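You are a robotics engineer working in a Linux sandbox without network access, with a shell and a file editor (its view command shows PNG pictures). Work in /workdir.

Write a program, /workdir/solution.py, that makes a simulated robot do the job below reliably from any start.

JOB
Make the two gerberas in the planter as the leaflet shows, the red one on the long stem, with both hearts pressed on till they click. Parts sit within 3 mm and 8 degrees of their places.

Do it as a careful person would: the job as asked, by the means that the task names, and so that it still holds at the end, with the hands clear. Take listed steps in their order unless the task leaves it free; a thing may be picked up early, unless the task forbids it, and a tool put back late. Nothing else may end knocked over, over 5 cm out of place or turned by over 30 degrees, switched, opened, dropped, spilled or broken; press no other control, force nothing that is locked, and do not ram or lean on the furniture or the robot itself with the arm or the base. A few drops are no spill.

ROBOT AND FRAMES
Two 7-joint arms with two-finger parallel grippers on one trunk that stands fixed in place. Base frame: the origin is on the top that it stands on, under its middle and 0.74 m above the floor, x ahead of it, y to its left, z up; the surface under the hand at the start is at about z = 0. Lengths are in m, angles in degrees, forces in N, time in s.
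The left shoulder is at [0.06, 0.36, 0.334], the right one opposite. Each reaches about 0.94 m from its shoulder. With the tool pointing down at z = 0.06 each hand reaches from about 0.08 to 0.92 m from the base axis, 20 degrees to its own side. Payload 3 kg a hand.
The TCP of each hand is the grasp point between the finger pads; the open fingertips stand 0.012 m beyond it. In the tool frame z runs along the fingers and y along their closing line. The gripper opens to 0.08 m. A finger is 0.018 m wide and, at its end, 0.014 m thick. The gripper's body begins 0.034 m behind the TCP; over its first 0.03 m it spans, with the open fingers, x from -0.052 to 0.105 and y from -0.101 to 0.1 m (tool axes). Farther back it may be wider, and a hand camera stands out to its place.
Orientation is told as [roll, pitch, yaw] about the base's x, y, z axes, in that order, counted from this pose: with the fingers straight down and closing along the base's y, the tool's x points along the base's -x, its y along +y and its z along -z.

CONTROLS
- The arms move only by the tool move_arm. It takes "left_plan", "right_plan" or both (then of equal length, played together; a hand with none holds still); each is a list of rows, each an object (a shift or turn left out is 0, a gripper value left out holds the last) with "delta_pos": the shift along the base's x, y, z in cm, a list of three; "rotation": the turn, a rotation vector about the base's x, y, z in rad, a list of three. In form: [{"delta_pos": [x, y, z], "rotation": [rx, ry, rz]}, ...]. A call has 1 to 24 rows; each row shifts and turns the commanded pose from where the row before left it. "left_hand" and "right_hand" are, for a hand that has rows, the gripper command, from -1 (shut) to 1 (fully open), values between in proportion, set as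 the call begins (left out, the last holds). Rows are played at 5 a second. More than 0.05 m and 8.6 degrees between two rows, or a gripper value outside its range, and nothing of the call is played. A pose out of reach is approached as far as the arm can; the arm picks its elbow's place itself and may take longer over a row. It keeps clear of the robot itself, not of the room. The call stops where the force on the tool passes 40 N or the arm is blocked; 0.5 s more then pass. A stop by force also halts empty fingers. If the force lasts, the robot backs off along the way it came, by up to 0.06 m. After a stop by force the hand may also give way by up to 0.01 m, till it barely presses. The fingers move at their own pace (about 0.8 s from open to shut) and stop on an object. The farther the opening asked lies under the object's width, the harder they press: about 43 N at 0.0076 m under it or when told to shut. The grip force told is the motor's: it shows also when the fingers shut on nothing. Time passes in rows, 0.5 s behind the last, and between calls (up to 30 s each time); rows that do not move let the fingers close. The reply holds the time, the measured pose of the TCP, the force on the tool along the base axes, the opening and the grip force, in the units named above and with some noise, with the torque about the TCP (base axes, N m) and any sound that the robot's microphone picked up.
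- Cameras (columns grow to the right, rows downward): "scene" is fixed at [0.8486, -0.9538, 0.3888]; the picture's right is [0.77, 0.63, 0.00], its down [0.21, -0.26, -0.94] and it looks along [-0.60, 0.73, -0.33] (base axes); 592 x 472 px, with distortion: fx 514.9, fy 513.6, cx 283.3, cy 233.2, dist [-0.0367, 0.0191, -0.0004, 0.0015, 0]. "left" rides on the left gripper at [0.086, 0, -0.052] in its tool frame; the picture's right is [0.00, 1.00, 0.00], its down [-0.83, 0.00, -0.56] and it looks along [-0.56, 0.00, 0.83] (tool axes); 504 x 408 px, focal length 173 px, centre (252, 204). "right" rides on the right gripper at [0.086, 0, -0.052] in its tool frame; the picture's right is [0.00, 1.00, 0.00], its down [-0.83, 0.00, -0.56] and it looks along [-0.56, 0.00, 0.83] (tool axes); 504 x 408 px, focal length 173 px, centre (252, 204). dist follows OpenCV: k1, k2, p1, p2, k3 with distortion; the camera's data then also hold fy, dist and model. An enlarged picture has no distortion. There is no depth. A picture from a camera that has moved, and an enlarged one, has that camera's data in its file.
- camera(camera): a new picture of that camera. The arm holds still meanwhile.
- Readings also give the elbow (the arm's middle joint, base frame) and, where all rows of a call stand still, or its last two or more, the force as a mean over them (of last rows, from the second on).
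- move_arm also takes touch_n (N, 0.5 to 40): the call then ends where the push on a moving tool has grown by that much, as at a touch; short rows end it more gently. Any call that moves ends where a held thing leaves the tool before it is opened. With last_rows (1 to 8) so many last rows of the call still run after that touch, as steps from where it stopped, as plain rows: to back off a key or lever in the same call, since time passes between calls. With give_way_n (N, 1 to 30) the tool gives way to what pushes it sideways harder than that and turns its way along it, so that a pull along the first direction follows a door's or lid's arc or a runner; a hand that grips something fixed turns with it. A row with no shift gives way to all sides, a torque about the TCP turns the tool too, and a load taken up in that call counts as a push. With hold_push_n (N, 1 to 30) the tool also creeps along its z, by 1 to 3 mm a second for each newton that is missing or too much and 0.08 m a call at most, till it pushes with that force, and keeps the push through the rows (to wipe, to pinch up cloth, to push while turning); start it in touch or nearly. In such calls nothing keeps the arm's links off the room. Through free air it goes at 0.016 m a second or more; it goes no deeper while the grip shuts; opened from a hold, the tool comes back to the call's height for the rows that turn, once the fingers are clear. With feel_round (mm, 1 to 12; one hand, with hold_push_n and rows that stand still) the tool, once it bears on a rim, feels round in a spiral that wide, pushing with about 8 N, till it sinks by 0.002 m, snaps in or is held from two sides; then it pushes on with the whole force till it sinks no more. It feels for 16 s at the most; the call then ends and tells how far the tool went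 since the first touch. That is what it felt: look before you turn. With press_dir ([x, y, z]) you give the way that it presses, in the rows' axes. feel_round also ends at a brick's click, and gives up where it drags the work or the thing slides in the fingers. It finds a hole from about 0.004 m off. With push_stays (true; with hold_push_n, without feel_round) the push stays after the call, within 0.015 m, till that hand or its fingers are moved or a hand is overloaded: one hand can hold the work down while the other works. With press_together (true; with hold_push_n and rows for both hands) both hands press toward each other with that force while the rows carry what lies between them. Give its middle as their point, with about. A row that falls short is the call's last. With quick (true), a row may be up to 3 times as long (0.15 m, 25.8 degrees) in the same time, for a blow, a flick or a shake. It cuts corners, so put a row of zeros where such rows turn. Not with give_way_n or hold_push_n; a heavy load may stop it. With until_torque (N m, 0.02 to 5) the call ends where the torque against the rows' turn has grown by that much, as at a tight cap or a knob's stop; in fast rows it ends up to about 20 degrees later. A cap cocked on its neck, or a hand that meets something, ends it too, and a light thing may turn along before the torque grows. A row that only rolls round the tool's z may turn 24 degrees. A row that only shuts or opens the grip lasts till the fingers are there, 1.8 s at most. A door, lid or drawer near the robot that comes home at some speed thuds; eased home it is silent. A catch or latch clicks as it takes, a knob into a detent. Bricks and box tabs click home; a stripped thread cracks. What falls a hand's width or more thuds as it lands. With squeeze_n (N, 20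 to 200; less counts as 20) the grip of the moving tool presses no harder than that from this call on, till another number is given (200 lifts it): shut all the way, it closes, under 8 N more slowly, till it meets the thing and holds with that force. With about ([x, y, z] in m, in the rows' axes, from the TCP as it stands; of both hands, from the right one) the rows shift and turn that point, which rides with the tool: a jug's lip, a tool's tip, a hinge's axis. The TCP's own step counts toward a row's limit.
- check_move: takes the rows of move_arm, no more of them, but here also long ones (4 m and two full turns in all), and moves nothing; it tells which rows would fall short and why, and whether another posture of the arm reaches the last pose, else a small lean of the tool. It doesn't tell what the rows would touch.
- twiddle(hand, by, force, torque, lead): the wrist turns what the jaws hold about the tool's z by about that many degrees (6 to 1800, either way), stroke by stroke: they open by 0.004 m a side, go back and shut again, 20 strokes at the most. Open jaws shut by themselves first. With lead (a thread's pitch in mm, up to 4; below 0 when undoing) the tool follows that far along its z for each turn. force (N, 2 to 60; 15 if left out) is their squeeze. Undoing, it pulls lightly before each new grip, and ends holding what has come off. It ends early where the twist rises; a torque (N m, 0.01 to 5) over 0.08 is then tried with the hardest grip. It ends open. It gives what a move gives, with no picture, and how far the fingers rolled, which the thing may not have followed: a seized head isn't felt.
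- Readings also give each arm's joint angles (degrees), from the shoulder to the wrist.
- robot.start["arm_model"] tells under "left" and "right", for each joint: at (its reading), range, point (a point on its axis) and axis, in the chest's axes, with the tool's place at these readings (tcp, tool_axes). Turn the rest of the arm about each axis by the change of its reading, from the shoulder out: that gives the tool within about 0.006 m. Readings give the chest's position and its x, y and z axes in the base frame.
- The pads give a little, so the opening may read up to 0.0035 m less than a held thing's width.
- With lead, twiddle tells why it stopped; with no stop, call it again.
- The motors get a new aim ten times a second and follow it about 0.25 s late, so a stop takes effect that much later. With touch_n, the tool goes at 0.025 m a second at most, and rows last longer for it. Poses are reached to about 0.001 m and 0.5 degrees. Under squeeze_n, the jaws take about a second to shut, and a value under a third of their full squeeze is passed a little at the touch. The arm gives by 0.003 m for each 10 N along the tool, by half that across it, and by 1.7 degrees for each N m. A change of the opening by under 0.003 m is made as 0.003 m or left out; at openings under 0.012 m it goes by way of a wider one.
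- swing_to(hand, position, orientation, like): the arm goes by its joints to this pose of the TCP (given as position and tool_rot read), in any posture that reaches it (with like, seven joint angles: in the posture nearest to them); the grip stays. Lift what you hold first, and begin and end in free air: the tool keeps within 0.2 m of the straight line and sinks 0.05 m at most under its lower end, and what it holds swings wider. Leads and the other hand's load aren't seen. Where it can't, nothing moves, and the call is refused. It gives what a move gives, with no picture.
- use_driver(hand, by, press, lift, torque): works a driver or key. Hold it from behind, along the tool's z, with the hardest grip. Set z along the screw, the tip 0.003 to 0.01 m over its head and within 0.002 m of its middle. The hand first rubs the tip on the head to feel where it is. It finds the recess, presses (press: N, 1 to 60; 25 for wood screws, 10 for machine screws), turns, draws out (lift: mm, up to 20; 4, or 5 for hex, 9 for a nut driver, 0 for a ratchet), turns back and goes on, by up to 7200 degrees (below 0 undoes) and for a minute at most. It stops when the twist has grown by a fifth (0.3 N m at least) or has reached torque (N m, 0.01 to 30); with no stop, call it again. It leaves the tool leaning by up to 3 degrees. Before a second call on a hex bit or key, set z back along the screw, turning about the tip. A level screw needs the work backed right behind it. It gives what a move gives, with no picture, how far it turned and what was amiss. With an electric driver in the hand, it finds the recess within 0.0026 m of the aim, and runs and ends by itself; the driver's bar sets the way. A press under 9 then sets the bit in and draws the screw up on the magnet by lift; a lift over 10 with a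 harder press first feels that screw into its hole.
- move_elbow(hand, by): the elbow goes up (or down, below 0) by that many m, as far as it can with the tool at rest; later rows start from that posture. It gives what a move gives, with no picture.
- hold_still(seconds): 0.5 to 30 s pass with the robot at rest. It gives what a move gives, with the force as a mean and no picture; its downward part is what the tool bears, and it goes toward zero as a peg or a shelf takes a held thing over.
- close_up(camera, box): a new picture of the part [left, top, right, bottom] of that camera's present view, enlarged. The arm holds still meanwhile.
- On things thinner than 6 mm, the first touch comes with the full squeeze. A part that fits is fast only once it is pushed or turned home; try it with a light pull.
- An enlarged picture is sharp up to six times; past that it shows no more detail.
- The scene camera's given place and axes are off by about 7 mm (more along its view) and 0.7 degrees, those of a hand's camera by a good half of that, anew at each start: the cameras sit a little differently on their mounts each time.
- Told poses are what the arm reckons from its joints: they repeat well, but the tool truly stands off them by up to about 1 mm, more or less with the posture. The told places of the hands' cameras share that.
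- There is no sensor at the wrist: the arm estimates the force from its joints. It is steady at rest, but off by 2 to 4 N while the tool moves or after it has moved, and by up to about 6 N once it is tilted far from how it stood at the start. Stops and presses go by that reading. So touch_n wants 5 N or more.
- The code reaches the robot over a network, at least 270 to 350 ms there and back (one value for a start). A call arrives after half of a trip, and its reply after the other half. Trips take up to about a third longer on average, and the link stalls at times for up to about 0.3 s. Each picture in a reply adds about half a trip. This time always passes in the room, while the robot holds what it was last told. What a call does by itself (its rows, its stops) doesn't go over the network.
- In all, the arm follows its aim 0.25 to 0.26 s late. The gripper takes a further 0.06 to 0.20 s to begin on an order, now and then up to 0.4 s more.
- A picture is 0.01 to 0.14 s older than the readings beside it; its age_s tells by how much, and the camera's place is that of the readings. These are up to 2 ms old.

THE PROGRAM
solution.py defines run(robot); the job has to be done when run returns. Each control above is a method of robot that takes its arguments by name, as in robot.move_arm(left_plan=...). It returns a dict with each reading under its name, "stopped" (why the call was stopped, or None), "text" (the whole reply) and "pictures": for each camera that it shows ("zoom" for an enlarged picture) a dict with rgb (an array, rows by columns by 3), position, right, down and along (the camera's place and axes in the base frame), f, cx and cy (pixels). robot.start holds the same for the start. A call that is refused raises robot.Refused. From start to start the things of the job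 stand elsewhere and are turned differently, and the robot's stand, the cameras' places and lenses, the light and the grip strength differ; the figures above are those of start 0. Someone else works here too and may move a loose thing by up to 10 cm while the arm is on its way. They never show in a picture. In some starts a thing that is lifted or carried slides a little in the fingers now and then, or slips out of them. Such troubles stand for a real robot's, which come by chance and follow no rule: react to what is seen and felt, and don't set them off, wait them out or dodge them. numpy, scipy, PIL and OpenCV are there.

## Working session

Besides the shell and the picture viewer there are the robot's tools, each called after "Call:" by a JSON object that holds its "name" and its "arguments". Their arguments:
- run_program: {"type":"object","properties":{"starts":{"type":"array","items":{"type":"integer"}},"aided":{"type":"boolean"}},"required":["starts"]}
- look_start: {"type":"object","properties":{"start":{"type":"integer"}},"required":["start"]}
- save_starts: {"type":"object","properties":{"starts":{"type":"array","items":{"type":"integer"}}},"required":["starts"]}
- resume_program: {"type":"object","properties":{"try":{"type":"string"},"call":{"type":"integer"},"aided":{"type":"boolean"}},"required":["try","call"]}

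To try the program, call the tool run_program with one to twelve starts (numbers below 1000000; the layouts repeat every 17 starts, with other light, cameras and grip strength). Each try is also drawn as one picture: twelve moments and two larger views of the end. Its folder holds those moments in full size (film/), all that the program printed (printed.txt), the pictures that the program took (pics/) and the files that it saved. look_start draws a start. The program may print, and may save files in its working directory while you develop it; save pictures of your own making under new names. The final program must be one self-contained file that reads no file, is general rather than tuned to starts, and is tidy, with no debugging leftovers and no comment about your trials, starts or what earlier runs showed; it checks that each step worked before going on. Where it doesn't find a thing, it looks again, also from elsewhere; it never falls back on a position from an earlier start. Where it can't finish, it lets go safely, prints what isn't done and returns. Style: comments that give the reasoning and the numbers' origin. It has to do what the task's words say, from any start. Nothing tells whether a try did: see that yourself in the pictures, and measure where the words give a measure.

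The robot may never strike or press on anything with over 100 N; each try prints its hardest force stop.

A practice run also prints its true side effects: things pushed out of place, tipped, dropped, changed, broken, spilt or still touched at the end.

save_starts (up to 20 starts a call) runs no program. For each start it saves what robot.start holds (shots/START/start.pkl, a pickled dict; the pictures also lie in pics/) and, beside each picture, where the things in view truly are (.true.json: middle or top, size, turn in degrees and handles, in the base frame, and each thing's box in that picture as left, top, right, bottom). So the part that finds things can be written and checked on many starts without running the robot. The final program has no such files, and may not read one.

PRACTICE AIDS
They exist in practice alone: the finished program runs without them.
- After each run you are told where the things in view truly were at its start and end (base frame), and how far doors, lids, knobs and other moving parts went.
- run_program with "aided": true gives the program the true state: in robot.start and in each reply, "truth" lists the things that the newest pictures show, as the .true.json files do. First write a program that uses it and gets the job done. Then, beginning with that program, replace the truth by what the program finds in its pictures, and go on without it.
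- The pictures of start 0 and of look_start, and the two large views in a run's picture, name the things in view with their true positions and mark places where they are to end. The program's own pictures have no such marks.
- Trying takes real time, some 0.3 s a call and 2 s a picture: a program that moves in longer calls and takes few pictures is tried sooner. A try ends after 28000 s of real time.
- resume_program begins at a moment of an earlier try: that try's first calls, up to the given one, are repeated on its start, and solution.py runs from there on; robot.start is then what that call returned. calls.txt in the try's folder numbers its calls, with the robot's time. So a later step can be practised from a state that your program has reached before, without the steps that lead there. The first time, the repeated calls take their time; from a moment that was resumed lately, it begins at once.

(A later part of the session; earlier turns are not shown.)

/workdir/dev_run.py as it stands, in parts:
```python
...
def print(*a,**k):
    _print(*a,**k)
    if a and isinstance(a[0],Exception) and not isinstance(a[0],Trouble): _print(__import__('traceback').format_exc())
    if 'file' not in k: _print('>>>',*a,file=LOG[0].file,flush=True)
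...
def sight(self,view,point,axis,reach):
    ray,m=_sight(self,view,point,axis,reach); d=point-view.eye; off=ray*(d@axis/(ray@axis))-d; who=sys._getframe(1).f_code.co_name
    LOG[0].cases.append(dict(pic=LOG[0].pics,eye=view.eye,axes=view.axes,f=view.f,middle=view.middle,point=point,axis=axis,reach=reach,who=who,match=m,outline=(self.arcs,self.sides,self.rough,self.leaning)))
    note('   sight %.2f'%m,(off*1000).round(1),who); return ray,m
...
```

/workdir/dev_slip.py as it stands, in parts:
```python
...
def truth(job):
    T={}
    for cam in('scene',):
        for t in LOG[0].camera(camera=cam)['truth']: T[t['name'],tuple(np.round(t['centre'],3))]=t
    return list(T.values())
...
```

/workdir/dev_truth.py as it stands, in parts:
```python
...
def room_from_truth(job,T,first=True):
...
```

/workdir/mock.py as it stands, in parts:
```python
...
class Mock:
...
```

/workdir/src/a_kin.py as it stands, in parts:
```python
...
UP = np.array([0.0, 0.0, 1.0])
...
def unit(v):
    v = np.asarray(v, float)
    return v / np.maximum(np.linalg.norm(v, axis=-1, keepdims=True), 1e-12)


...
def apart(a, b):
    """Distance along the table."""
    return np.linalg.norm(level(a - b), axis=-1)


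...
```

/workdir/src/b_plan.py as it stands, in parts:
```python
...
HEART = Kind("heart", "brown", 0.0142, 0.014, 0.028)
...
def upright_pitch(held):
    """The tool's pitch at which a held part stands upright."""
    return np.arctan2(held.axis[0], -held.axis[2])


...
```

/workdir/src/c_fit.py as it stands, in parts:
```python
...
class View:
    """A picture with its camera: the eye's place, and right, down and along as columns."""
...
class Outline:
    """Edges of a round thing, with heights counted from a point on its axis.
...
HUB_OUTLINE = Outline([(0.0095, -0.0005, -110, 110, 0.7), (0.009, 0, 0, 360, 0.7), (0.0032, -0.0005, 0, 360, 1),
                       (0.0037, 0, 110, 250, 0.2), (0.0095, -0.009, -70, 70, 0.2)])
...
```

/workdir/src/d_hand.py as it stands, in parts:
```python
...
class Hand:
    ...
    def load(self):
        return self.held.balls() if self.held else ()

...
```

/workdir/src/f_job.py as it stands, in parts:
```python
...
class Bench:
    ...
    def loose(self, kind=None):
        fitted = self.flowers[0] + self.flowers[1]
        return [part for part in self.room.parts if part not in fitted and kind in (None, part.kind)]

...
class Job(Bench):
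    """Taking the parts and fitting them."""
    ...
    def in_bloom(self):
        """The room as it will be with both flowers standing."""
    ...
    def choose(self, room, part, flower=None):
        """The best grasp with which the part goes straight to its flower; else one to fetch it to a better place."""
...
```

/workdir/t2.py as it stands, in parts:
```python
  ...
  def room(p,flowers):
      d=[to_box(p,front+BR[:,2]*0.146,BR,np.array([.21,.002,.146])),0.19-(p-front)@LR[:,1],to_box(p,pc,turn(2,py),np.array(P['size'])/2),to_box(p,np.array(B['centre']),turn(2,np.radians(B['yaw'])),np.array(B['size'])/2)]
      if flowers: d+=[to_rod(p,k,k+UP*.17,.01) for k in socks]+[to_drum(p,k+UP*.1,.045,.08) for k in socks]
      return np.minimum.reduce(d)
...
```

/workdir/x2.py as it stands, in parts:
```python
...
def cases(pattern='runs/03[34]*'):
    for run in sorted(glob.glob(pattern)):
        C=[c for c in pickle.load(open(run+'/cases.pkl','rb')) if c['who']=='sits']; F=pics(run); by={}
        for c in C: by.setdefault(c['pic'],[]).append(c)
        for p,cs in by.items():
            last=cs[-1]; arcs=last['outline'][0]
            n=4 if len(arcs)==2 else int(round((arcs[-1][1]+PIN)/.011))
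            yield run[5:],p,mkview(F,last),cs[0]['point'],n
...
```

```bash
cd /workdir && for s in 159 176 193; do echo == $s; grep "PICK\|>>>\|READ\|REFUSED" runs/039_start$s/log.txt | cut -c1-420 | awk '!/no room there|worth -1.000/' | head -40; done
```

```text
== 159
READ True [('short ste', 0.407, 0.212), ('long stem', 0.378, 0.307), ('sepal rin', 0.246, -0.047), ('sepal rin', 0.431, 0.076), ('large yel', 0.404, -0.018), ('large red', 0.343, 0.475), ('small yel', 0.271, 0.21), ('small red', 0.353, -0.178), ('heart', 0.201, -0.252), ('heart', 0.119, 0.222)] [0.179 0.095 0.052]
READ True [('short ste', 0.409, 0.216), ('long stem', 0.379, 0.312), ('sepal rin', 0.245, -0.044), ('sepal rin', 0.431, 0.078), ('large yel', 0.405, -0.016), ('large red', 0.345, 0.481), ('small yel', 0.272, 0.214), ('small red', 0.355, -0.176), ('heart', 0.119, 0.227), ('heart', 0.201, -0.252)] [0.179 0.098 0.052]
PICK short stem [0.409 0.216 0.131] right worth 0.020 pitch 0.00 True tilt 0
PICK long stem [0.379 0.312 0.166] right worth 0.020 pitch 0.00 True tilt 0
PICK sepal ring [ 0.245 -0.044  0.011] right worth 0.020 pitch 0.00 True tilt 0
PICK sepal ring [0.431 0.078 0.011] right worth 0.020 pitch 0.00 True tilt 0
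PICK large yellow ring [ 0.405 -0.016  0.011] right worth 0.020 pitch 0.00 True tilt 0
PICK large red ring [0.345 0.481 0.011] left worth 0.018 pitch 0.25 True tilt 0
PICK small yellow ring [0.272 0.214 0.011] right worth 0.019 pitch 0.00 True tilt 0
>>> the small yellow ring is not where it was
READ True [('small yel', 0.275, 0.31), ('small red', 0.355, -0.176), ('heart', 0.201, -0.252), ('heart', 0.119, 0.227)] [0.179 0.098 0.052]
>>> SEARCH small yellow ring [0.275 0.31  0.006] score 2.13 [0.276 0.31  0.006] tilt 0 pics 111
PICK small yellow ring [0.276 0.31  0.011] right worth 0.020 pitch 0.00 True tilt 0
PICK small red ring [ 0.355 -0.176  0.011] right worth 0.020 pitch 0.00 True tilt 0
PICK heart [ 0.201 -0.252  0.014] left worth 0.019 pitch 0.00 True tilt 0
>>> the heart could not be fitted
>>> Not done: the red flower lacks its heart
== 176
READ True [('short ste', 0.405, 0.216), ('long stem', 0.378, 0.311), ('sepal rin', 0.242, -0.045), ('sepal rin', 0.429, 0.076), ('large yel', 0.403, -0.018), ('large red', 0.345, 0.481), ('small yel', 0.271, 0.212), ('small red', 0.35, -0.177), ('heart', 0.195, -0.25), ('heart', 0.118, 0.228)] [0.177 0.098 0.052]
READ True [('short ste', 0.408, 0.216), ('long stem', 0.379, 0.312), ('sepal rin', 0.244, -0.044), ('sepal rin', 0.431, 0.078), ('large yel', 0.405, -0.017), ('large red', 0.346, 0.482), ('small yel', 0.272, 0.214), ('small red', 0.353, -0.176), ('heart', 0.12, 0.228), ('heart', 0.198, -0.25)] [0.178 0.099 0.052]
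PICK heart [0.12  0.228 0.014] right worth 0.000 pitch 0.00 False tilt 0
PICK short stem [0.408 0.216 0.131] right worth 0.020 pitch 0.00 True tilt 0
PICK long stem [0.379 0.312 0.166] right worth 0.020 pitch 0.00 True tilt 0
PICK sepal ring [ 0.244 -0.044  0.011] right worth 0.020 pitch 0.00 True tilt 0
PICK sepal ring [0.431 0.078 0.011] right worth 0.020 pitch 0.00 True tilt 0
PICK large yellow ring [ 0.405 -0.017  0.011] right worth 0.020 pitch 0.00 True tilt 0
PICK large red ring [0.346 0.482 0.011] left worth 0.018 pitch 0.25 True tilt 0
PICK small yellow ring [0.272 0.214 0.011] right worth 0.019 pitch 0.00 True tilt 0
PICK small red ring [ 0.353 -0.176  0.011] right worth 0.020 pitch 0.00 True tilt 0
PICK heart [0.241 0.325 0.014] right worth 0.020 pitch 0.00 True tilt 0
PICK heart [ 0.198 -0.25   0.014] left worth 0.018 pitch 0.25 True tilt 0
>>> Both gerberas are made.
== 193
READ True [('short ste', 0.412, 0.218), ('long stem', 0.383, 0.313), ('sepal rin', 0.436, 0.079), ('sepal rin', 0.248, -0.045), ('large yel', 0.409, -0.017), ('large red', 0.348, 0.485), ('small yel', 0.275, 0.215), ('small red', 0.357, -0.178), ('heart', 0.121, 0.228), ('heart', 0.203, -0.253)] [0.182 0.098 0.052]
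>>> the sepal ring is not where it was
READ True [('short ste', 0.412, 0.218), ('long stem', 0.383, 0.313), ('sepal rin', 0.436, 0.078), ('sepal rin', 0.248, -0.045), ('large yel', 0.409, -0.017), ('large red', 0.348, 0.484), ('small yel', 0.275, 0.215), ('small red', 0.357, -0.178), ('heart', 0.121, 0.229), ('heart', 0.202, -0.253)] [0.182 0.098 0.052]
>>> the small red ring is not where it was
READ True [('short ste', 0.412, 0.218), ('long stem', 0.383, 0.313), ('sepal rin', 0.436, 0.078), ('sepal rin', 0.248, -0.045), ('large yel', 0.409, -0.017), ('large red', 0.349, 0.484), ('small yel', 0.275, 0.215), ('small red', 0.357, -0.178), ('heart', 0.121, 0.227), ('heart', 0.203, -0.253)] [0.182 0.098 0.052]
>>> the large yellow ring is not where it was
READ True [('short ste', 0.412, 0.217), ('long stem', 0.384, 0.312), ('sepal rin', 0.436, 0.078), ('sepal rin', 0.248, -0.045), ('large yel', 0.409, -0.017), ('large red', 0.349, 0.484), ('small yel', 0.275, 0.215), ('small red', 0.357, -0.178), ('heart', 0.121, 0.227), ('heart', 0.203, -0.253)] [0.181 0.099 0.052]
PICK short stem [0.412 0.217 0.131] left worth 0.020 pitch 0.00 True tilt 0
>>> the small red ring is not where it was
READ True [('short ste', 0.412, 0.217), ('long stem', 0.384, 0.312), ('sepal rin', 0.436, 0.078), ('sepal rin', 0.248, -0.045), ('large yel', 0.409, -0.017), ('large red', 0.349, 0.484), ('small yel', 0.275, 0.215), ('small red', 0.357, -0.178), ('heart', 0.121, 0.227), ('heart', 0.203, -0.253)] [0.181 0.099 0.052]
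PICK short stem [0.412 0.217 0.131] left worth 0.019 pitch 0.00 True tilt 0
>>> the large yellow ring is not where it was
READ True [('short ste', 0.412, 0.217), ('long stem', 0.384, 0.312), ('sepal rin', 0.436, 0.078), ('sepal rin', 0.248, -0.045), ('large yel', 0.409, -0.017), ('large red', 0.349, 0.484), ('small yel', 0.275, 0.215), ('small red', 0.357, -0.178), ('heart', 0.121, 0.227), ('heart', 0.203, -0.253)] [0.181 0.099 0.052]
PICK short stem [0.412 0.217 0.131] left worth 0.019 pitch 0.00 True tilt 0
>>> the small red ring is not where it was
READ True [('short ste', 0.412, 0.217), ('long stem', 0.384, 0.312), ('sepal rin', 0.436, 0.078), ('sepal rin', 0.248, -0.045), ('large yel', 0.409, -0.017), ('large red', 0.349, 0.484), ('small yel', 0.275, 0.215), ('small red', 0.357, -0.178), ('heart', 0.121, 0.227), ('heart', 0.203, -0.253)] [0.181 0.099 0.052]
PICK short stem [0.412 0.217 0.131] left worth 0.019 pitch 0.00 True tilt 0
PICK long stem [0.384 0.312 0.166] right worth 0.019 pitch 0.00 True tilt 0
PICK sepal ring [0.436 0.078 0.011] right worth 0.020 pitch 0.00 True tilt 0
PICK sepal ring [ 0.248 -0.045  0.011] right worth 0.020 pitch 0.00 True tilt 0
PICK large yellow ring [ 0.409 -0.017  0.011] right worth 0.020 pitch 0.00 True tilt 0
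PICK large red ring [0.349 0.484 0.011] left worth 0.018 pitch 0.25 True tilt 0
PICK small yellow ring [0.275 0.215 0.011] right worth 0.019 pitch 0.00 True tilt 0
PICK small red ring [ 0.357 -0.178  0.011] right worth 0.020 pitch 0.00 True tilt 0
PICK heart [ 0.203 -0.253  0.014] left worth 0.019 pitch 0.00 True tilt 0
>>> the heart could not be fitted
>>> Not done: the red flower lacks its heart
```

Call:
{"name": "save_starts", "arguments": {"starts": [159,176,193]}}

```text
shots/159: start.pkl, pics/000_scene.true.json, pics/000_right.true.json, pics/000_left.true.json
shots/176: start.pkl, pics/000_scene.true.json, pics/000_right.true.json, pics/000_left.true.json
shots/193: start.pkl, pics/000_scene.true.json, pics/000_right.true.json, pics/000_left.true.json
```

```bash
cd /workdir && grep -v "swing_to" runs/039_start193/log.txt | head -120 | cut -c1-210; ls runs/039_start159/*.pkl
```

```text
1 1s move_arm left go<survey<work t=1.5 [0.5021,0.3014,0.3902] [0.0,-0.1,0.0] F[0.8,0.2,0.1] w=0.0801 q=[5,-20,2,131,1,69,7]  
2 2s camera left look<survey<work #1  
3 4s move_arm right go<survey<work t=4.0 [0.4545,-0.2272,0.3884] [0.1,-0.1,0.0] F[1.1,-0.5,1.0] w=0.0801 q=[12,-25,5,136,2,69,16]  
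4 5s camera right look<survey<work #2  
9 14s camera left look<look_closely<take_stock #3  
10 15s close_up left look_closely<take_stock<survey #4  
11 16s close_up left look_closely<take_stock<survey #5  
12 17s close_up left look_closely<take_stock<survey #6  
13 18s close_up left look_closely<take_stock<survey #7  
14 18s close_up left look_closely<take_stock<survey #8  
15 19s close_up left look_closely<take_stock<survey #9  
16 20s close_up left look_closely<take_stock<survey #10  
17 21s camera right look<look_closely<take_stock #11  
18 22s close_up right look_closely<take_stock<survey #12  
19 23s close_up right look_closely<take_stock<survey #13  
20 23s close_up right look_closely<take_stock<survey #14  
21 24s close_up right look_closely<take_stock<survey #15  
22 25s close_up right look_closely<take_stock<survey #16  
23 26s close_up right look_closely<take_stock<survey #17  
24 26s close_up right look_closely<take_stock<survey #18  
READ True [('short ste', 0.412, 0.218), ('long stem', 0.383, 0.313), ('sepal rin', 0.436, 0.079), ('sepal rin', 0.248, -0.045), ('large yel', 0.409, -0.017), ('large red', 0.348, 0.485), ('small yel', 0.275, 0.
28 46s close_up left look_at<calibrate<survey #19  
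   sight 0.66 [-4.1  2.1  0. ] calibrate
31 53s close_up left look_at<calibrate<survey #20  
   sight 0.56 [-2.   1.7  0. ] calibrate
33 56s close_up left look_at<calibrate<survey #21  
   sight 0.58 [-2.9  0.4  0. ] calibrate
34 58s move_arm left go<calibrate<survey t=53.0 [0.2812,0.0261,0.1605] [-0.1,-0.1,-65.0] F[-0.2,-0.7,2.4] w=0.0801 q=[61,-6,-5,156,-1,30,-8]  
35 58s close_up left look_at<calibrate<survey #22  
   sight 0.53 [-5.4 -4.1  0. ] calibrate
36 60s move_arm left go<calibrate<survey t=55.3 [0.2482,-0.0464,0.0814] [0.0,0.1,-65.0] F[0.2,0.0,0.7] w=0.0801 q=[65,13,0,147,0,20,0]  
37 61s close_up left look_at<calibrate<survey #23  
   sight 0.35 [-3.7 -3.3  0. ] calibrate
>>> the sepal ring is not where it was
45 79s close_up right look_at<calibrate<survey #24  
   sight 0.81 [-2.2  0.3  0. ] calibrate
48 86s close_up right look_at<calibrate<survey #25  
   sight 0.86 [-4.9 -1.7  0. ] calibrate
50 90s close_up right look_at<calibrate<survey #26  
   sight 0.79 [-5.6  1.5  0. ] calibrate
51 91s move_arm right go<calibrate<survey t=90.5 [0.3308,-0.0236,0.161] [0.0,0.0,55.0] F[1.1,-1.5,0.9] w=0.0801 q=[39,-2,12,150,1,32,-4]  
52 92s close_up right look_at<calibrate<survey #27  
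   sight 0.77 [-4.8  2.4  0. ] calibrate
53 93s move_arm right go<calibrate<survey t=92.8 [0.4091,-0.0164,0.081] [0.1,0.1,55.0] F[0.0,0.4,0.3] w=0.0801 q=[36,18,8,139,-6,23,-6]  
54 94s close_up right look_at<calibrate<survey #28  
   sight 0.69 [-5.6  3.   0. ] calibrate
55 95s move_arm right go<calibrate<survey t=95.0 [0.4494,0.0402,0.0813] [0.1,0.2,55.0] F[-0.6,-0.1,-0.6] w=0.0801 q=[38,26,8,125,-7,30,-4]  
56 96s close_up right look_at<calibrate<survey #29  
   sight 0.65 [-6.6  1.8  0. ] calibrate
57 97s move_arm right go<calibrate<survey t=97.2 [0.4804,-0.0185,0.1616] [0.1,-0.1,55.0] F[0.6,1.6,0.1] w=0.0801 q=[30,14,8,129,-3,38,-14]  
58 98s close_up right look_at<calibrate<survey #30  
   sight 0.79 [-6.8  1.8  0. ] calibrate
63 104s camera left look<look_closely<take_stock #31  
64 105s close_up left look_closely<take_stock<survey #32  
65 106s close_up left look_closely<take_stock<survey #33  
66 107s close_up left look_closely<take_stock<survey #34  
67 107s close_up left look_closely<take_stock<survey #35  
68 108s close_up left look_closely<take_stock<survey #36  
69 109s close_up left look_closely<take_stock<survey #37  
70 110s close_up left look_closely<take_stock<survey #38  
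71 111s camera right look<look_closely<take_stock #39  
72 111s close_up right look_closely<take_stock<survey #40  
73 112s close_up right look_closely<take_stock<survey #41  
74 113s close_up right look_closely<take_stock<survey #42  
75 114s close_up right look_closely<take_stock<survey #43  
76 115s close_up right look_closely<take_stock<survey #44  
77 115s close_up right look_closely<take_stock<survey #45  
78 116s close_up right look_closely<take_stock<survey #46  
READ True [('short ste', 0.412, 0.218), ('long stem', 0.383, 0.313), ('sepal rin', 0.436, 0.078), ('sepal rin', 0.248, -0.045), ('large yel', 0.409, -0.017), ('large red', 0.348, 0.484), ('small yel', 0.275, 0.
82 143s close_up left look_at<calibrate<survey #47  
   sight 0.70 [-5.3  3.8  0. ] calibrate
85 152s close_up left look_at<calibrate<survey #48  
   sight 0.63 [-3.   3.5  0. ] calibrate
87 157s close_up left look_at<calibrate<survey #49  
   sight 0.62 [-4.3  2.   0. ] calibrate
88 158s move_arm left go<calibrate<survey t=146.7 [0.3844,-0.1044,0.1614] [0.0,0.1,-60.1] F[-1.9,-1.5,2.0] w=0.0801 q=[54,17,1,124,-1,40,-5]  
89 159s close_up left look_at<calibrate<survey #50  
   sight 0.55 [-6.1 -2.4  0. ] calibrate
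90 160s move_arm left go<calibrate<survey t=149.0 [0.3574,-0.1786,0.0806] [0.2,0.3,-60.1] F[-0.7,1.1,2.3] w=0.0801 q=[60,33,1,112,-1,35,2]  
91 161s close_up left look_at<calibrate<survey #51  
   sight 0.33 [-4.  -1.2  0. ] calibrate
>>> the small red ring is not where it was
97 171s camera left look<look_closely<take_stock #52  
98 172s close_up left look_closely<take_stock<survey #53  
99 173s close_up left look_closely<take_stock<survey #54  
100 174s close_up left look_closely<take_stock<survey #55  
101 175s close_up left look_closely<take_stock<survey #56  
102 176s close_up left look_closely<take_stock<survey #57  
103 176s close_up left look_closely<take_stock<survey #58  
104 177s close_up left look_closely<take_stock<survey #59  
105 178s camera right look<look_closely<take_stock #60  
106 179s close_up right look_closely<take_stock<survey #61  
107 180s close_up right look_closely<take_stock<survey #62  
108 181s close_up right look_closely<take_stock<survey #63  
109 181s close_up right look_closely<take_stock<survey #64  
110 182s close_up right look_closely<take_stock<survey #65  
111 183s close_up right look_closely<take_stock<survey #66  
112 184s close_up right look_closely<take_stock<survey #67  
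READ True [('short ste', 0.412, 0.218), ('long stem', 0.383, 0.313), ('sepal rin', 0.436, 0.078), ('sepal rin', 0.248, -0.045), ('large yel', 0.409, -0.017), ('large red', 0.349, 0.484), ('small yel', 0.275, 0.
116 202s close_up left look_at<calibrate<survey #68  
   sight 0.68 [-5.3  1.1  0. ] calibrate
119 209s close_up left look_at<calibrate<survey #69  
   sight 0.63 [-3.2  1.2  0. ] calibrate
121 214s close_up left look_at<calibrate<survey #70  
   sight 0.63 [-4.  -0.5  0. ] calibrate
122 215s move_arm left go<calibrate<survey t=199.1 [0.4161,0.0606,0.1615] [-0.1,0.0,-45.1] F[-1.2,-1.5,1.7] w=0.0801 q=[35,3,5,144,0,33,-5]  
123 216s close_up left look_at<calibrate<survey #71  
   sight 0.57 [-4.9 -5.8  0. ] calibrate
124 218s move_arm left go<calibrate<survey t=201.4 [0.409,-0.0166,0.081] [0.1,0.2,-45.0] F[-0.3,-0.4,2.0] w=0.0801 q=[40,21,6,134,-6,25,6]  
125 219s close_up left look_at<calibrate<survey #72  
   sight 0.34 [-3.8 -3.6  0. ] calibrate
>>> the large yellow ring is not where it was
READ True [('short ste', 0.412, 0.217), ('long stem', 0.384, 0.312), ('sepal rin', 0.436, 0.078), ('sepal rin', 0.248, -0.045), ('large yel', 0.409, -0.017), ('large red', 0.349, 0.484), ('small yel', 0.275, 0.
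PICK short stem [0.412 0.217 0.131] left worth 0.020 pitch 0.00 True tilt 0
127 264s close_up left look_at<calibrate<pick #73  
   sight 0.69 [-5.1  3.1  0. ] calibrate
129 269s close_up left look_at<calibrate<pick #74  
   sight 0.67 [-3.3  4.1  0. ] calibrate
132 276s close_up left look_at<calibrate<pick #75  
   sight 0.61 [-3.4  1.9  0. ] calibrate
runs/039_start159/cases.pkl
runs/039_start159/search304.pkl
```

```bash
cd /workdir && cat > k5.py <<'EOF'
from mock import *
import glob
S=pickle.load(open(glob.glob('runs/039_start159/search*.pkl')[0],'rb'))['state']
print(S['leaflet'],S['planter'],S['block'])
for n in (159,6):
  for use in ('none','leaflet','planter'):
    j=Job(Mock(n)); room_from_truth(j,truth(6)); room=j.room
    if use=='none': print(room.leaflet,room.planter,j.hands[0].arm.shoulder,j.hands[1].arm.shoulder)
    else: setattr(room,use,S[use])
    part=min(j.loose(HEART),key=lambda p:apart(p.point,np.array([.119,.228,0])))
    g=j.choose(room,part); print(n,use,'%.4f'%g.worth,g.hand.name,'%.2f'%upright_pitch(g.held),g.held.point.round(4),'later',j.choose(j.in_bloom(),part).worth,flush=True)
EOF
python3 k5.py
```

```text
(array([0.5653871, 0.1235253, 0.       ]), array([ 0.99984801, -0.01743449,  0.        ]), np.float64(0.2093311214733956)) (array([0.179, 0.098, 0.052]), np.float64(2.993239667170275)) (array([0.396, 0.264, 0.03 ]), np.float64(-1.2740903539558606))
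(array([0.5675147 , 0.12068416, 0.        ]), array([ 0.9998477 , -0.01745241,  0.        ]), 0.215) (array([0.178, 0.099, 0.052]), np.float64(-0.15707963267948966)) [0.06   0.3599 0.3339] [ 0.06   -0.3601  0.3339]
159 none 0.0004 right 0.00 [-0.005 -0.023  0.004] later -1.0
159 leaflet 0.0004 right 0.00 [-0.005 -0.023  0.004] later -1.0
159 planter 0.0007 right 0.00 [-0.005 -0.023  0.004] later -1.0
(array([0.5675147 , 0.12068416, 0.        ]), array([ 0.9998477 , -0.01745241,  0.        ]), 0.215) (array([0.178, 0.099, 0.052]), np.float64(-0.15707963267948966)) [0.06   0.3599 0.334 ] [ 0.06   -0.3601  0.334 ]
6 none 0.0004 right 0.00 [-0.005 -0.023  0.004] later -1.0
6 leaflet 0.0004 right 0.00 [-0.005 -0.023  0.004] later -1.0
6 planter 0.0007 right 0.00 [-0.005 -0.023  0.004] later -1.0
```

```bash
cd /workdir && ls runs/039_start193/pics | sed -n 40,60p; awk '/close_up/{h=$4} /^   sight/{print h,$2,$NF}' runs/039_start193/log.txt | sort -k1,1 -k3,3 -s | awk '{k=$1" "$3; a[k]=a[k]" "$2} END{for(k in a) print k,a[k]}'; echo; for d in runs/03[3-9]*; do awk -v d=$d '/close_up/{h=$4} /^   sight/ && $NF=="calibrate"{if(!(h in m)||$2<m[h])m[h]=$2} END{printf "%s L%s R%s\n",substr(d,6),m["left"],m["right"]}' $d/log.txt; done | column -c 160
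```

```text
026_zoom.png
027_zoom.json
027_zoom.png
032_zoom.json
032_zoom.png
036_zoom.json
036_zoom.png
039_zoom.json
039_zoom.png
041_zoom.json
041_zoom.png
043_zoom.json
043_zoom.png
055_zoom.json
055_zoom.png
059_zoom.json
059_zoom.png
062_zoom.json
062_zoom.png
064_zoom.json
064_zoom.png
right measure  0.96 0.90 0.96 0.90 0.72 0.77 0.73 0.83 0.75 0.69 0.88 0.87 0.83 0.86 0.81 0.77 0.88 0.81 0.83 0.69 0.83 0.87 0.85 0.85
left calibrate  0.66 0.56 0.58 0.53 0.35 0.70 0.63 0.62 0.55 0.33 0.68 0.63 0.63 0.57 0.34 0.69 0.67 0.61 0.57 0.33 0.71 0.62 0.63 0.57 0.34 0.69 0.61 0.63 0.60 0.35 0.65 0.58 0.61 0.57 0.40 0.47 0.44
left measure  0.93 0.93 0.80 0.94 0.77 0.73 0.80 0.78 0.96 0.55 0.66
right calibrate  0.81 0.86 0.79 0.77 0.69 0.65 0.79
right sighted  0.78 0.58 0.85 0.82 0.83 0.83 0.81 0.80 0.87 0.84 0.85 0.95 0.88 0.90 0.79 0.80 0.80
right shows  0.90 0.79 0.77 0.86 0.80 0.80
left shows  0.78 0.75 0.95
left sighted  0.53 0.44 0.83 0.77 0.79 0.79 0.70 0.70
bash: column: command not found
awk: fatal: cannot open file `runs/036_start121/log.txt' for reading: No such file or directory
```

```bash
cd /workdir && for d in runs/03[3-9]*; do [ -f $d/log.txt ] && awk -v d=$d '/close_up/{h=$4} /^   sight/ && $NF=="calibrate"{if(!(h in m)||$2<m[h])m[h]=$2} END{printf "%s L%s R%s | ",substr(d,6),m["left"],m["right"]}' $d/log.txt; done; echo; ls runs/039_start193/pics | grep png | head -60 | tr '\n' ' '; cat runs/039_start193/pics/036_zoom.json; cat runs/039_start193/calls.txt | sed -n 30,40p
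```

```text
033_start120 L0.61 R0.80 | 033_start121 L0.47 R0.69 | 033_start122 L0.80 R0.47 | 033_start123 L0.79 R0.71 | 033_start124 L0.72 R0.79 | 033_start125 L0.53 R0.50 | 034_start126 L0.47 R0.72 | 034_start127 L0.81 R0.44 | 034_start128 L0.74 R0.58 | 034_start129 L0.75 R0.40 | 034_start130 L0.64 R0.79 | 034_start131 L0.49 R0.52 | 034_start132 L0.75 R0.72 | 034_start133 L0.41 R0.59 | 034_start134 L0.63 R0.56 | 034_start135 L0.50 R0.42 | 035_start121 L0.48 R0.60 | 035_start130 L0.59 R0.80 | 037_start136 L0.66 R0.68 | 037_start137 L0.62 R0.76 | 037_start138 L0.43 R0.60 | 037_start139 L0.18 R0.63 | 037_start140 L0.79 R0.15 | 037_start141 L0.54 R0.60 | 037_start142 L0.71 R0.57 | 037_start143 L0.65 R0.78 | 037_start144 L0.79 R0.44 | 037_start145 L0.73 R0.75 | 037_start146 L0.47 R0.74 | 037_start147 L0.71 R0.76 | 038_start148 L0.49 R0.54 | 038_start149 L0.64 R0.56 | 038_start150 L0.02 R0.60 | 038_start151 L0.63 R0.56 | 038_start152 L0.48 R0.43 | 038_start154 L0.62 R0.77 | 038_start155 L0.54 R0.59 | 038_start157 L0.69 R0.60 | 038_start158 L0.49 R0.70 | 038_start159 L0.56 R0.56 | 039_start159 L0.58 R0.56 | 039_start176 L0.71 R0.50 | 039_start193 L0.33 R0.65 | 
000_left.png 000_right.png 000_scene.png 002_left.png 004_right.png 011_left.png 012_zoom.png 013_zoom.png 014_zoom.png 015_zoom.png 016_zoom.png 017_zoom.png 018_zoom.png 019_right.png 021_zoom.png 022_zoom.png 023_zoom.png 024_zoom.png 025_zoom.png 026_zoom.png 027_zoom.png 032_zoom.png 036_zoom.png 039_zoom.png 041_zoom.png 043_zoom.png 055_zoom.png 059_zoom.png 062_zoom.png 064_zoom.png 066_zoom.png 069_zoom.png 071_zoom.png 078_left.png 079_zoom.png 080_zoom.png 081_zoom.png 082_zoom.png 083_zoom.png 084_zoom.png 085_zoom.png 086_right.png 087_zoom.png 089_zoom.png 090_zoom.png 091_zoom.png 092_zoom.png 093_zoom.png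 094_zoom.png 099_zoom.png 103_zoom.png 106_zoom.png 108_zoom.png 110_zoom.png 117_left.png 118_zoom.png 119_zoom.png 120_zoom.png 121_zoom.png 123_zoom.png {"position": [0.1902, -0.1083, 0.294], "right": [-0.7437, 0.6685, -0.0056], "down": [0.5498, 0.6163, 0.5637], "along": [0.3803, 0.4161, -0.826], "f": 1037.3, "cx": 250.2, "cy": 531.6, "age_s": 0.045}30 46.3 s swing_to
31 46.6 s close_up
32 50.7 s swing_to
33 51.1 s close_up
34 53.0 s move_arm
35 53.4 s close_up
36 55.3 s move_arm
37 55.7 s close_up
38 61.6 s swing_to
39 63.4 s swing_to
40 65.6 s swing_to
```

```bash
cd /workdir && python3 -c "
from PIL import Image
fs=['039_start193/pics/032_zoom','039_start193/pics/041_zoom','039_start193/pics/043_zoom','039_start193/pics/069_zoom','039_start193/pics/110_zoom','039_start193/pics/066_zoom']
im=Image.new('RGB',(504*3,408*2))
for i,f in enumerate(fs): im.paste(Image.open('runs/'+f+'.png').convert('RGB').resize((504,408)),(504*(i%3),408*(i//3)))
im.save('m1.png')"
```

```text
(no output)
```

View /workdir/m1.png

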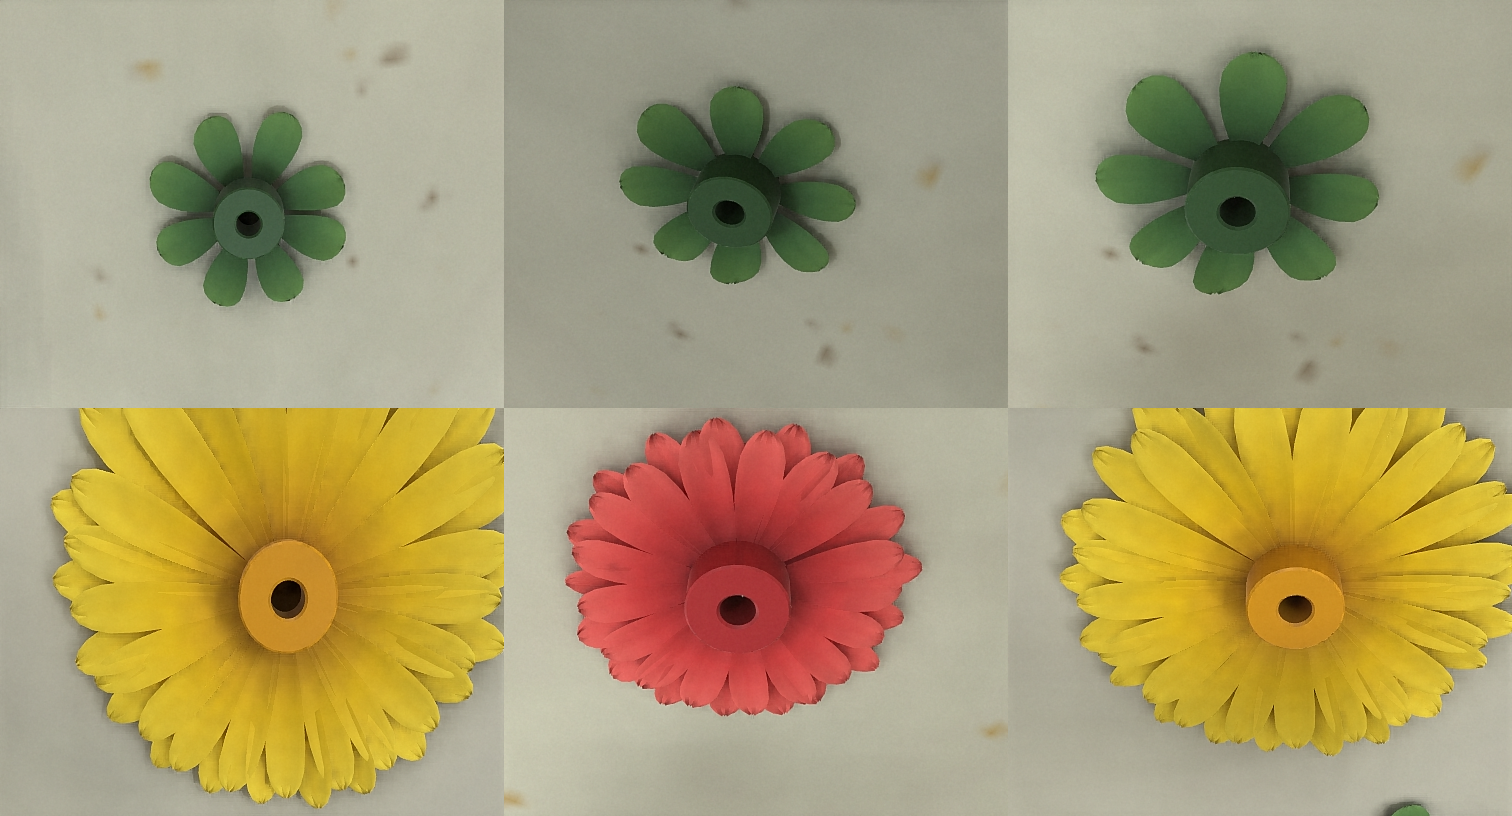

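```bash
cd /workdir && cat > k6.py <<'EOF'
from mock import *
import glob
from PIL import Image
for run in sys.argv[1:]:
    C=pickle.load(open(run+'/cases.pkl','rb')); P=[f for f in sorted(glob.glob(run+'/pics/*.png'),key=lambda f:int(f.split('/')[-1].split('_')[0])) if not f.split('/')[-1].startswith('000')]
    n=0
    for c in C:
        if c['who']!='calibrate' and not (c['who']=='sighted' and c['match']<.55): continue
        n+=1
        if n>14 and c['who']=='calibrate': continue
        v=View(dict(rgb=np.array(Image.open(P[c['pic']-1]).convert('RGB')),f=c['f'],cx=c['middle'][0]+.5,cy=c['middle'][1]+.5),c['eye'],c['axes'])
        o=Outline(*c['outline']); r=[]
        for d in (-.012,-.008,-.004,0,.004,.008,.012):
            p=c['point']+d*unit(c['point']-v.eye); ray,m=o.sight(v,p,c['axis'],c['reach']); r.append((m,ray))
        b=max(r,key=lambda x:x[0]); dist=np.linalg.norm(c['point']-v.eye)
        print(run[5:],c['who'],c['pic'],'%.2f'%c['match'],'dist %.3f'%dist,' '.join('%.2f'%m for m,_ in r),'shift %.2f mm'%(1000*dist*np.linalg.norm(b[1]-r[3][1])))
EOF
python3 k6.py runs/039_start193 runs/034_start129 runs/034_start133
```

```text
039_start193 calibrate 19 0.66 dist 0.295 0.81 0.79 0.73 0.66 0.60 0.55 0.51 shift 0.07 mm
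039_start193 calibrate 20 0.56 dist 0.295 0.73 0.69 0.62 0.56 0.50 0.45 0.40 shift 0.33 mm
039_start193 calibrate 21 0.58 dist 0.295 0.73 0.69 0.63 0.58 0.53 0.49 0.45 shift 0.16 mm
039_start193 calibrate 22 0.53 dist 0.251 0.73 0.67 0.60 0.53 0.48 0.44 0.40 shift 0.25 mm
039_start193 calibrate 23 0.35 dist 0.149 0.68 0.51 0.44 0.35 0.32 0.27 0.23 shift 0.41 mm
039_start193 calibrate 24 0.81 dist 0.295 0.75 0.81 0.84 0.81 0.75 0.67 0.61 shift 0.06 mm
039_start193 calibrate 25 0.86 dist 0.295 0.78 0.86 0.89 0.86 0.80 0.73 0.65 shift 0.01 mm
039_start193 calibrate 26 0.79 dist 0.295 0.76 0.81 0.83 0.79 0.71 0.63 0.57 shift 0.07 mm
039_start193 calibrate 27 0.77 dist 0.251 0.67 0.77 0.80 0.77 0.68 0.60 0.53 shift 0.11 mm
039_start193 calibrate 28 0.69 dist 0.149 0.55 0.63 0.83 0.69 0.53 0.43 0.34 shift 0.13 mm
039_start193 calibrate 29 0.65 dist 0.123 0.40 0.62 0.81 0.65 0.47 0.50 0.41 shift 0.18 mm
039_start193 calibrate 30 0.79 dist 0.216 0.63 0.72 0.86 0.79 0.62 0.55 0.49 shift 0.08 mm
039_start193 calibrate 47 0.70 dist 0.295 0.88 0.85 0.78 0.70 0.63 0.59 0.54 shift 0.18 mm
039_start193 calibrate 48 0.63 dist 0.294 0.83 0.78 0.70 0.63 0.57 0.51 0.46 shift 0.32 mm
039_start193 sighted 145 0.53 dist 0.085 0.43 0.51 0.65 0.53 0.47 0.39 0.37 shift 0.88 mm
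039_start193 sighted 146 0.44 dist 0.085 0.28 0.43 0.56 0.44 0.41 0.28 0.30 shift 0.77 mm
034_start129 calibrate 18 0.82 dist 0.295 0.72 0.78 0.82 0.82 0.78 0.71 0.65 shift 0.05 mm
034_start129 calibrate 19 0.84 dist 0.295 0.72 0.79 0.84 0.84 0.78 0.72 0.67 shift 0.04 mm
034_start129 calibrate 20 0.84 dist 0.295 0.72 0.80 0.84 0.84 0.82 0.79 0.74 shift 0.00 mm
034_start129 calibrate 21 0.86 dist 0.251 0.65 0.76 0.83 0.86 0.83 0.78 0.71 shift 0.00 mm
034_start129 calibrate 22 0.82 dist 0.150 0.45 0.54 0.76 0.82 0.74 0.63 0.50 shift 0.00 mm
034_start129 calibrate 23 0.75 dist 0.122 0.32 0.51 0.71 0.75 0.66 0.54 0.47 shift 0.00 mm
034_start129 calibrate 24 0.80 dist 0.215 0.54 0.66 0.77 0.80 0.72 0.61 0.52 shift 0.00 mm
034_start129 calibrate 25 0.69 dist 0.294 0.47 0.54 0.61 0.69 0.76 0.82 0.84 shift 0.14 mm
034_start129 calibrate 26 0.65 dist 0.295 0.45 0.52 0.59 0.65 0.70 0.74 0.75 shift 0.11 mm
034_start129 calibrate 27 0.66 dist 0.295 0.45 0.52 0.60 0.66 0.71 0.75 0.77 shift 0.19 mm
034_start129 calibrate 28 0.60 dist 0.251 0.42 0.47 0.53 0.60 0.68 0.73 0.76 shift 0.20 mm
034_start129 calibrate 29 0.40 dist 0.149 0.24 0.26 0.31 0.40 0.50 0.65 0.74 shift 0.48 mm
034_start129 calibrate 45 0.70 dist 0.294 0.50 0.56 0.63 0.70 0.77 0.81 0.81 shift 0.11 mm
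034_start129 calibrate 46 0.65 dist 0.295 0.44 0.52 0.60 0.65 0.70 0.74 0.75 shift 0.11 mm
034_start133 calibrate 18 0.66 dist 0.295 0.82 0.79 0.72 0.66 0.60 0.54 0.50 shift 0.17 mm
034_start133 calibrate 19 0.58 dist 0.295 0.76 0.71 0.64 0.58 0.52 0.48 0.43 shift 0.26 mm
034_start133 calibrate 20 0.66 dist 0.294 0.79 0.77 0.71 0.66 0.60 0.55 0.51 shift 0.06 mm
034_start133 calibrate 21 0.64 dist 0.251 0.80 0.77 0.72 0.64 0.56 0.50 0.46 shift 0.02 mm
034_start133 calibrate 22 0.41 dist 0.149 0.74 0.59 0.49 0.41 0.37 0.33 0.28 shift 0.46 mm
034_start133 calibrate 23 0.45 dist 0.122 0.75 0.56 0.49 0.45 0.37 0.35 0.33 shift 1.37 mm
034_start133 calibrate 24 0.44 dist 0.216 0.73 0.58 0.49 0.44 0.39 0.35 0.31 shift 0.46 mm
034_start133 calibrate 25 0.82 dist 0.295 0.57 0.65 0.74 0.82 0.86 0.86 0.82 shift 0.04 mm
034_start133 calibrate 26 0.80 dist 0.295 0.62 0.68 0.75 0.80 0.84 0.82 0.77 shift 0.05 mm
034_start133 calibrate 27 0.79 dist 0.294 0.62 0.69 0.73 0.79 0.83 0.80 0.74 shift 0.04 mm
034_start133 calibrate 28 0.72 dist 0.251 0.51 0.56 0.62 0.72 0.81 0.83 0.77 shift 0.12 mm
034_start133 calibrate 29 0.60 dist 0.149 0.35 0.40 0.55 0.60 0.80 0.82 0.65 shift 0.15 mm
034_start133 calibrate 30 0.59 dist 0.122 0.26 0.32 0.38 0.59 0.73 0.69 0.54 shift 0.18 mm
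034_start133 calibrate 31 0.63 dist 0.215 0.38 0.49 0.59 0.63 0.80 0.84 0.67 shift 0.18 mm
034_start133 sighted 48 0.48 dist 0.086 0.21 0.30 0.52 0.48 0.42 0.40 0.37 shift 0.53 mm
```

```bash
cd /workdir && cat > k7.py <<'EOF'
from mock import *
import glob
from PIL import Image
out=[]
for run in sys.argv[2:]:
    try: C=pickle.load(open(run+'/cases.pkl','rb'))
    except Exception: continue
    P=[f for f in sorted(glob.glob(run+'/pics/*.png'),key=lambda f:int(f.split('/')[-1].split('_')[0])) if not f.split('/')[-1].startswith('000')]
    groups=[]
    for c in C:
        if c['who']!='calibrate': continue
        if groups and groups[-1][-1]['pic']==c['pic']-1 and len(groups[-1])<7 and np.allclose(groups[-1][-1]['point'],c['point']) and groups[-1][-1]['match']>=.4: groups[-1].append(c)
        else: groups.append([c])
    for g in groups:
        if len(g)<5: continue
        S=[]
        for c in g:
            v=View(dict(rgb=np.array(Image.open(P[c['pic']-1]).convert('RGB')),f=c['f'],cx=c['middle'][0]+.5,cy=c['middle'][1]+.5),c['eye'],c['axes'])
            r=[HUB_OUTLINE.sight(v,c['point']+d*unit(c['point']-v.eye),UP,.025) for d in np.arange(-.02,.0201,.004)]
            S.append((v.eye,v.axes,[x[0]@v.axes for x in r],[x[1] for x in r]))
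        out.append((run[5:],g[0]['pic'],g[0]['point'],S))
pickle.dump(out,open(sys.argv[1],'wb'))
EOF
time (timeout 570 python3 k7.py /tmp/k7a.pkl runs/033* runs/034* runs/039* & timeout 570 python3 k7.py /tmp/k7b.pkl runs/037* runs/038*; wait); ls -la /tmp/k7*
```

```text
-rw-r--r-- 1 agent agent 298590 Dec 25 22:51 /tmp/k7a.pkl
-rw-r--r-- 1 agent agent 320413 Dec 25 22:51 /tmp/k7b.pkl
real	1m4.734s
user	1m59.544s
sys	0m2.858s
```

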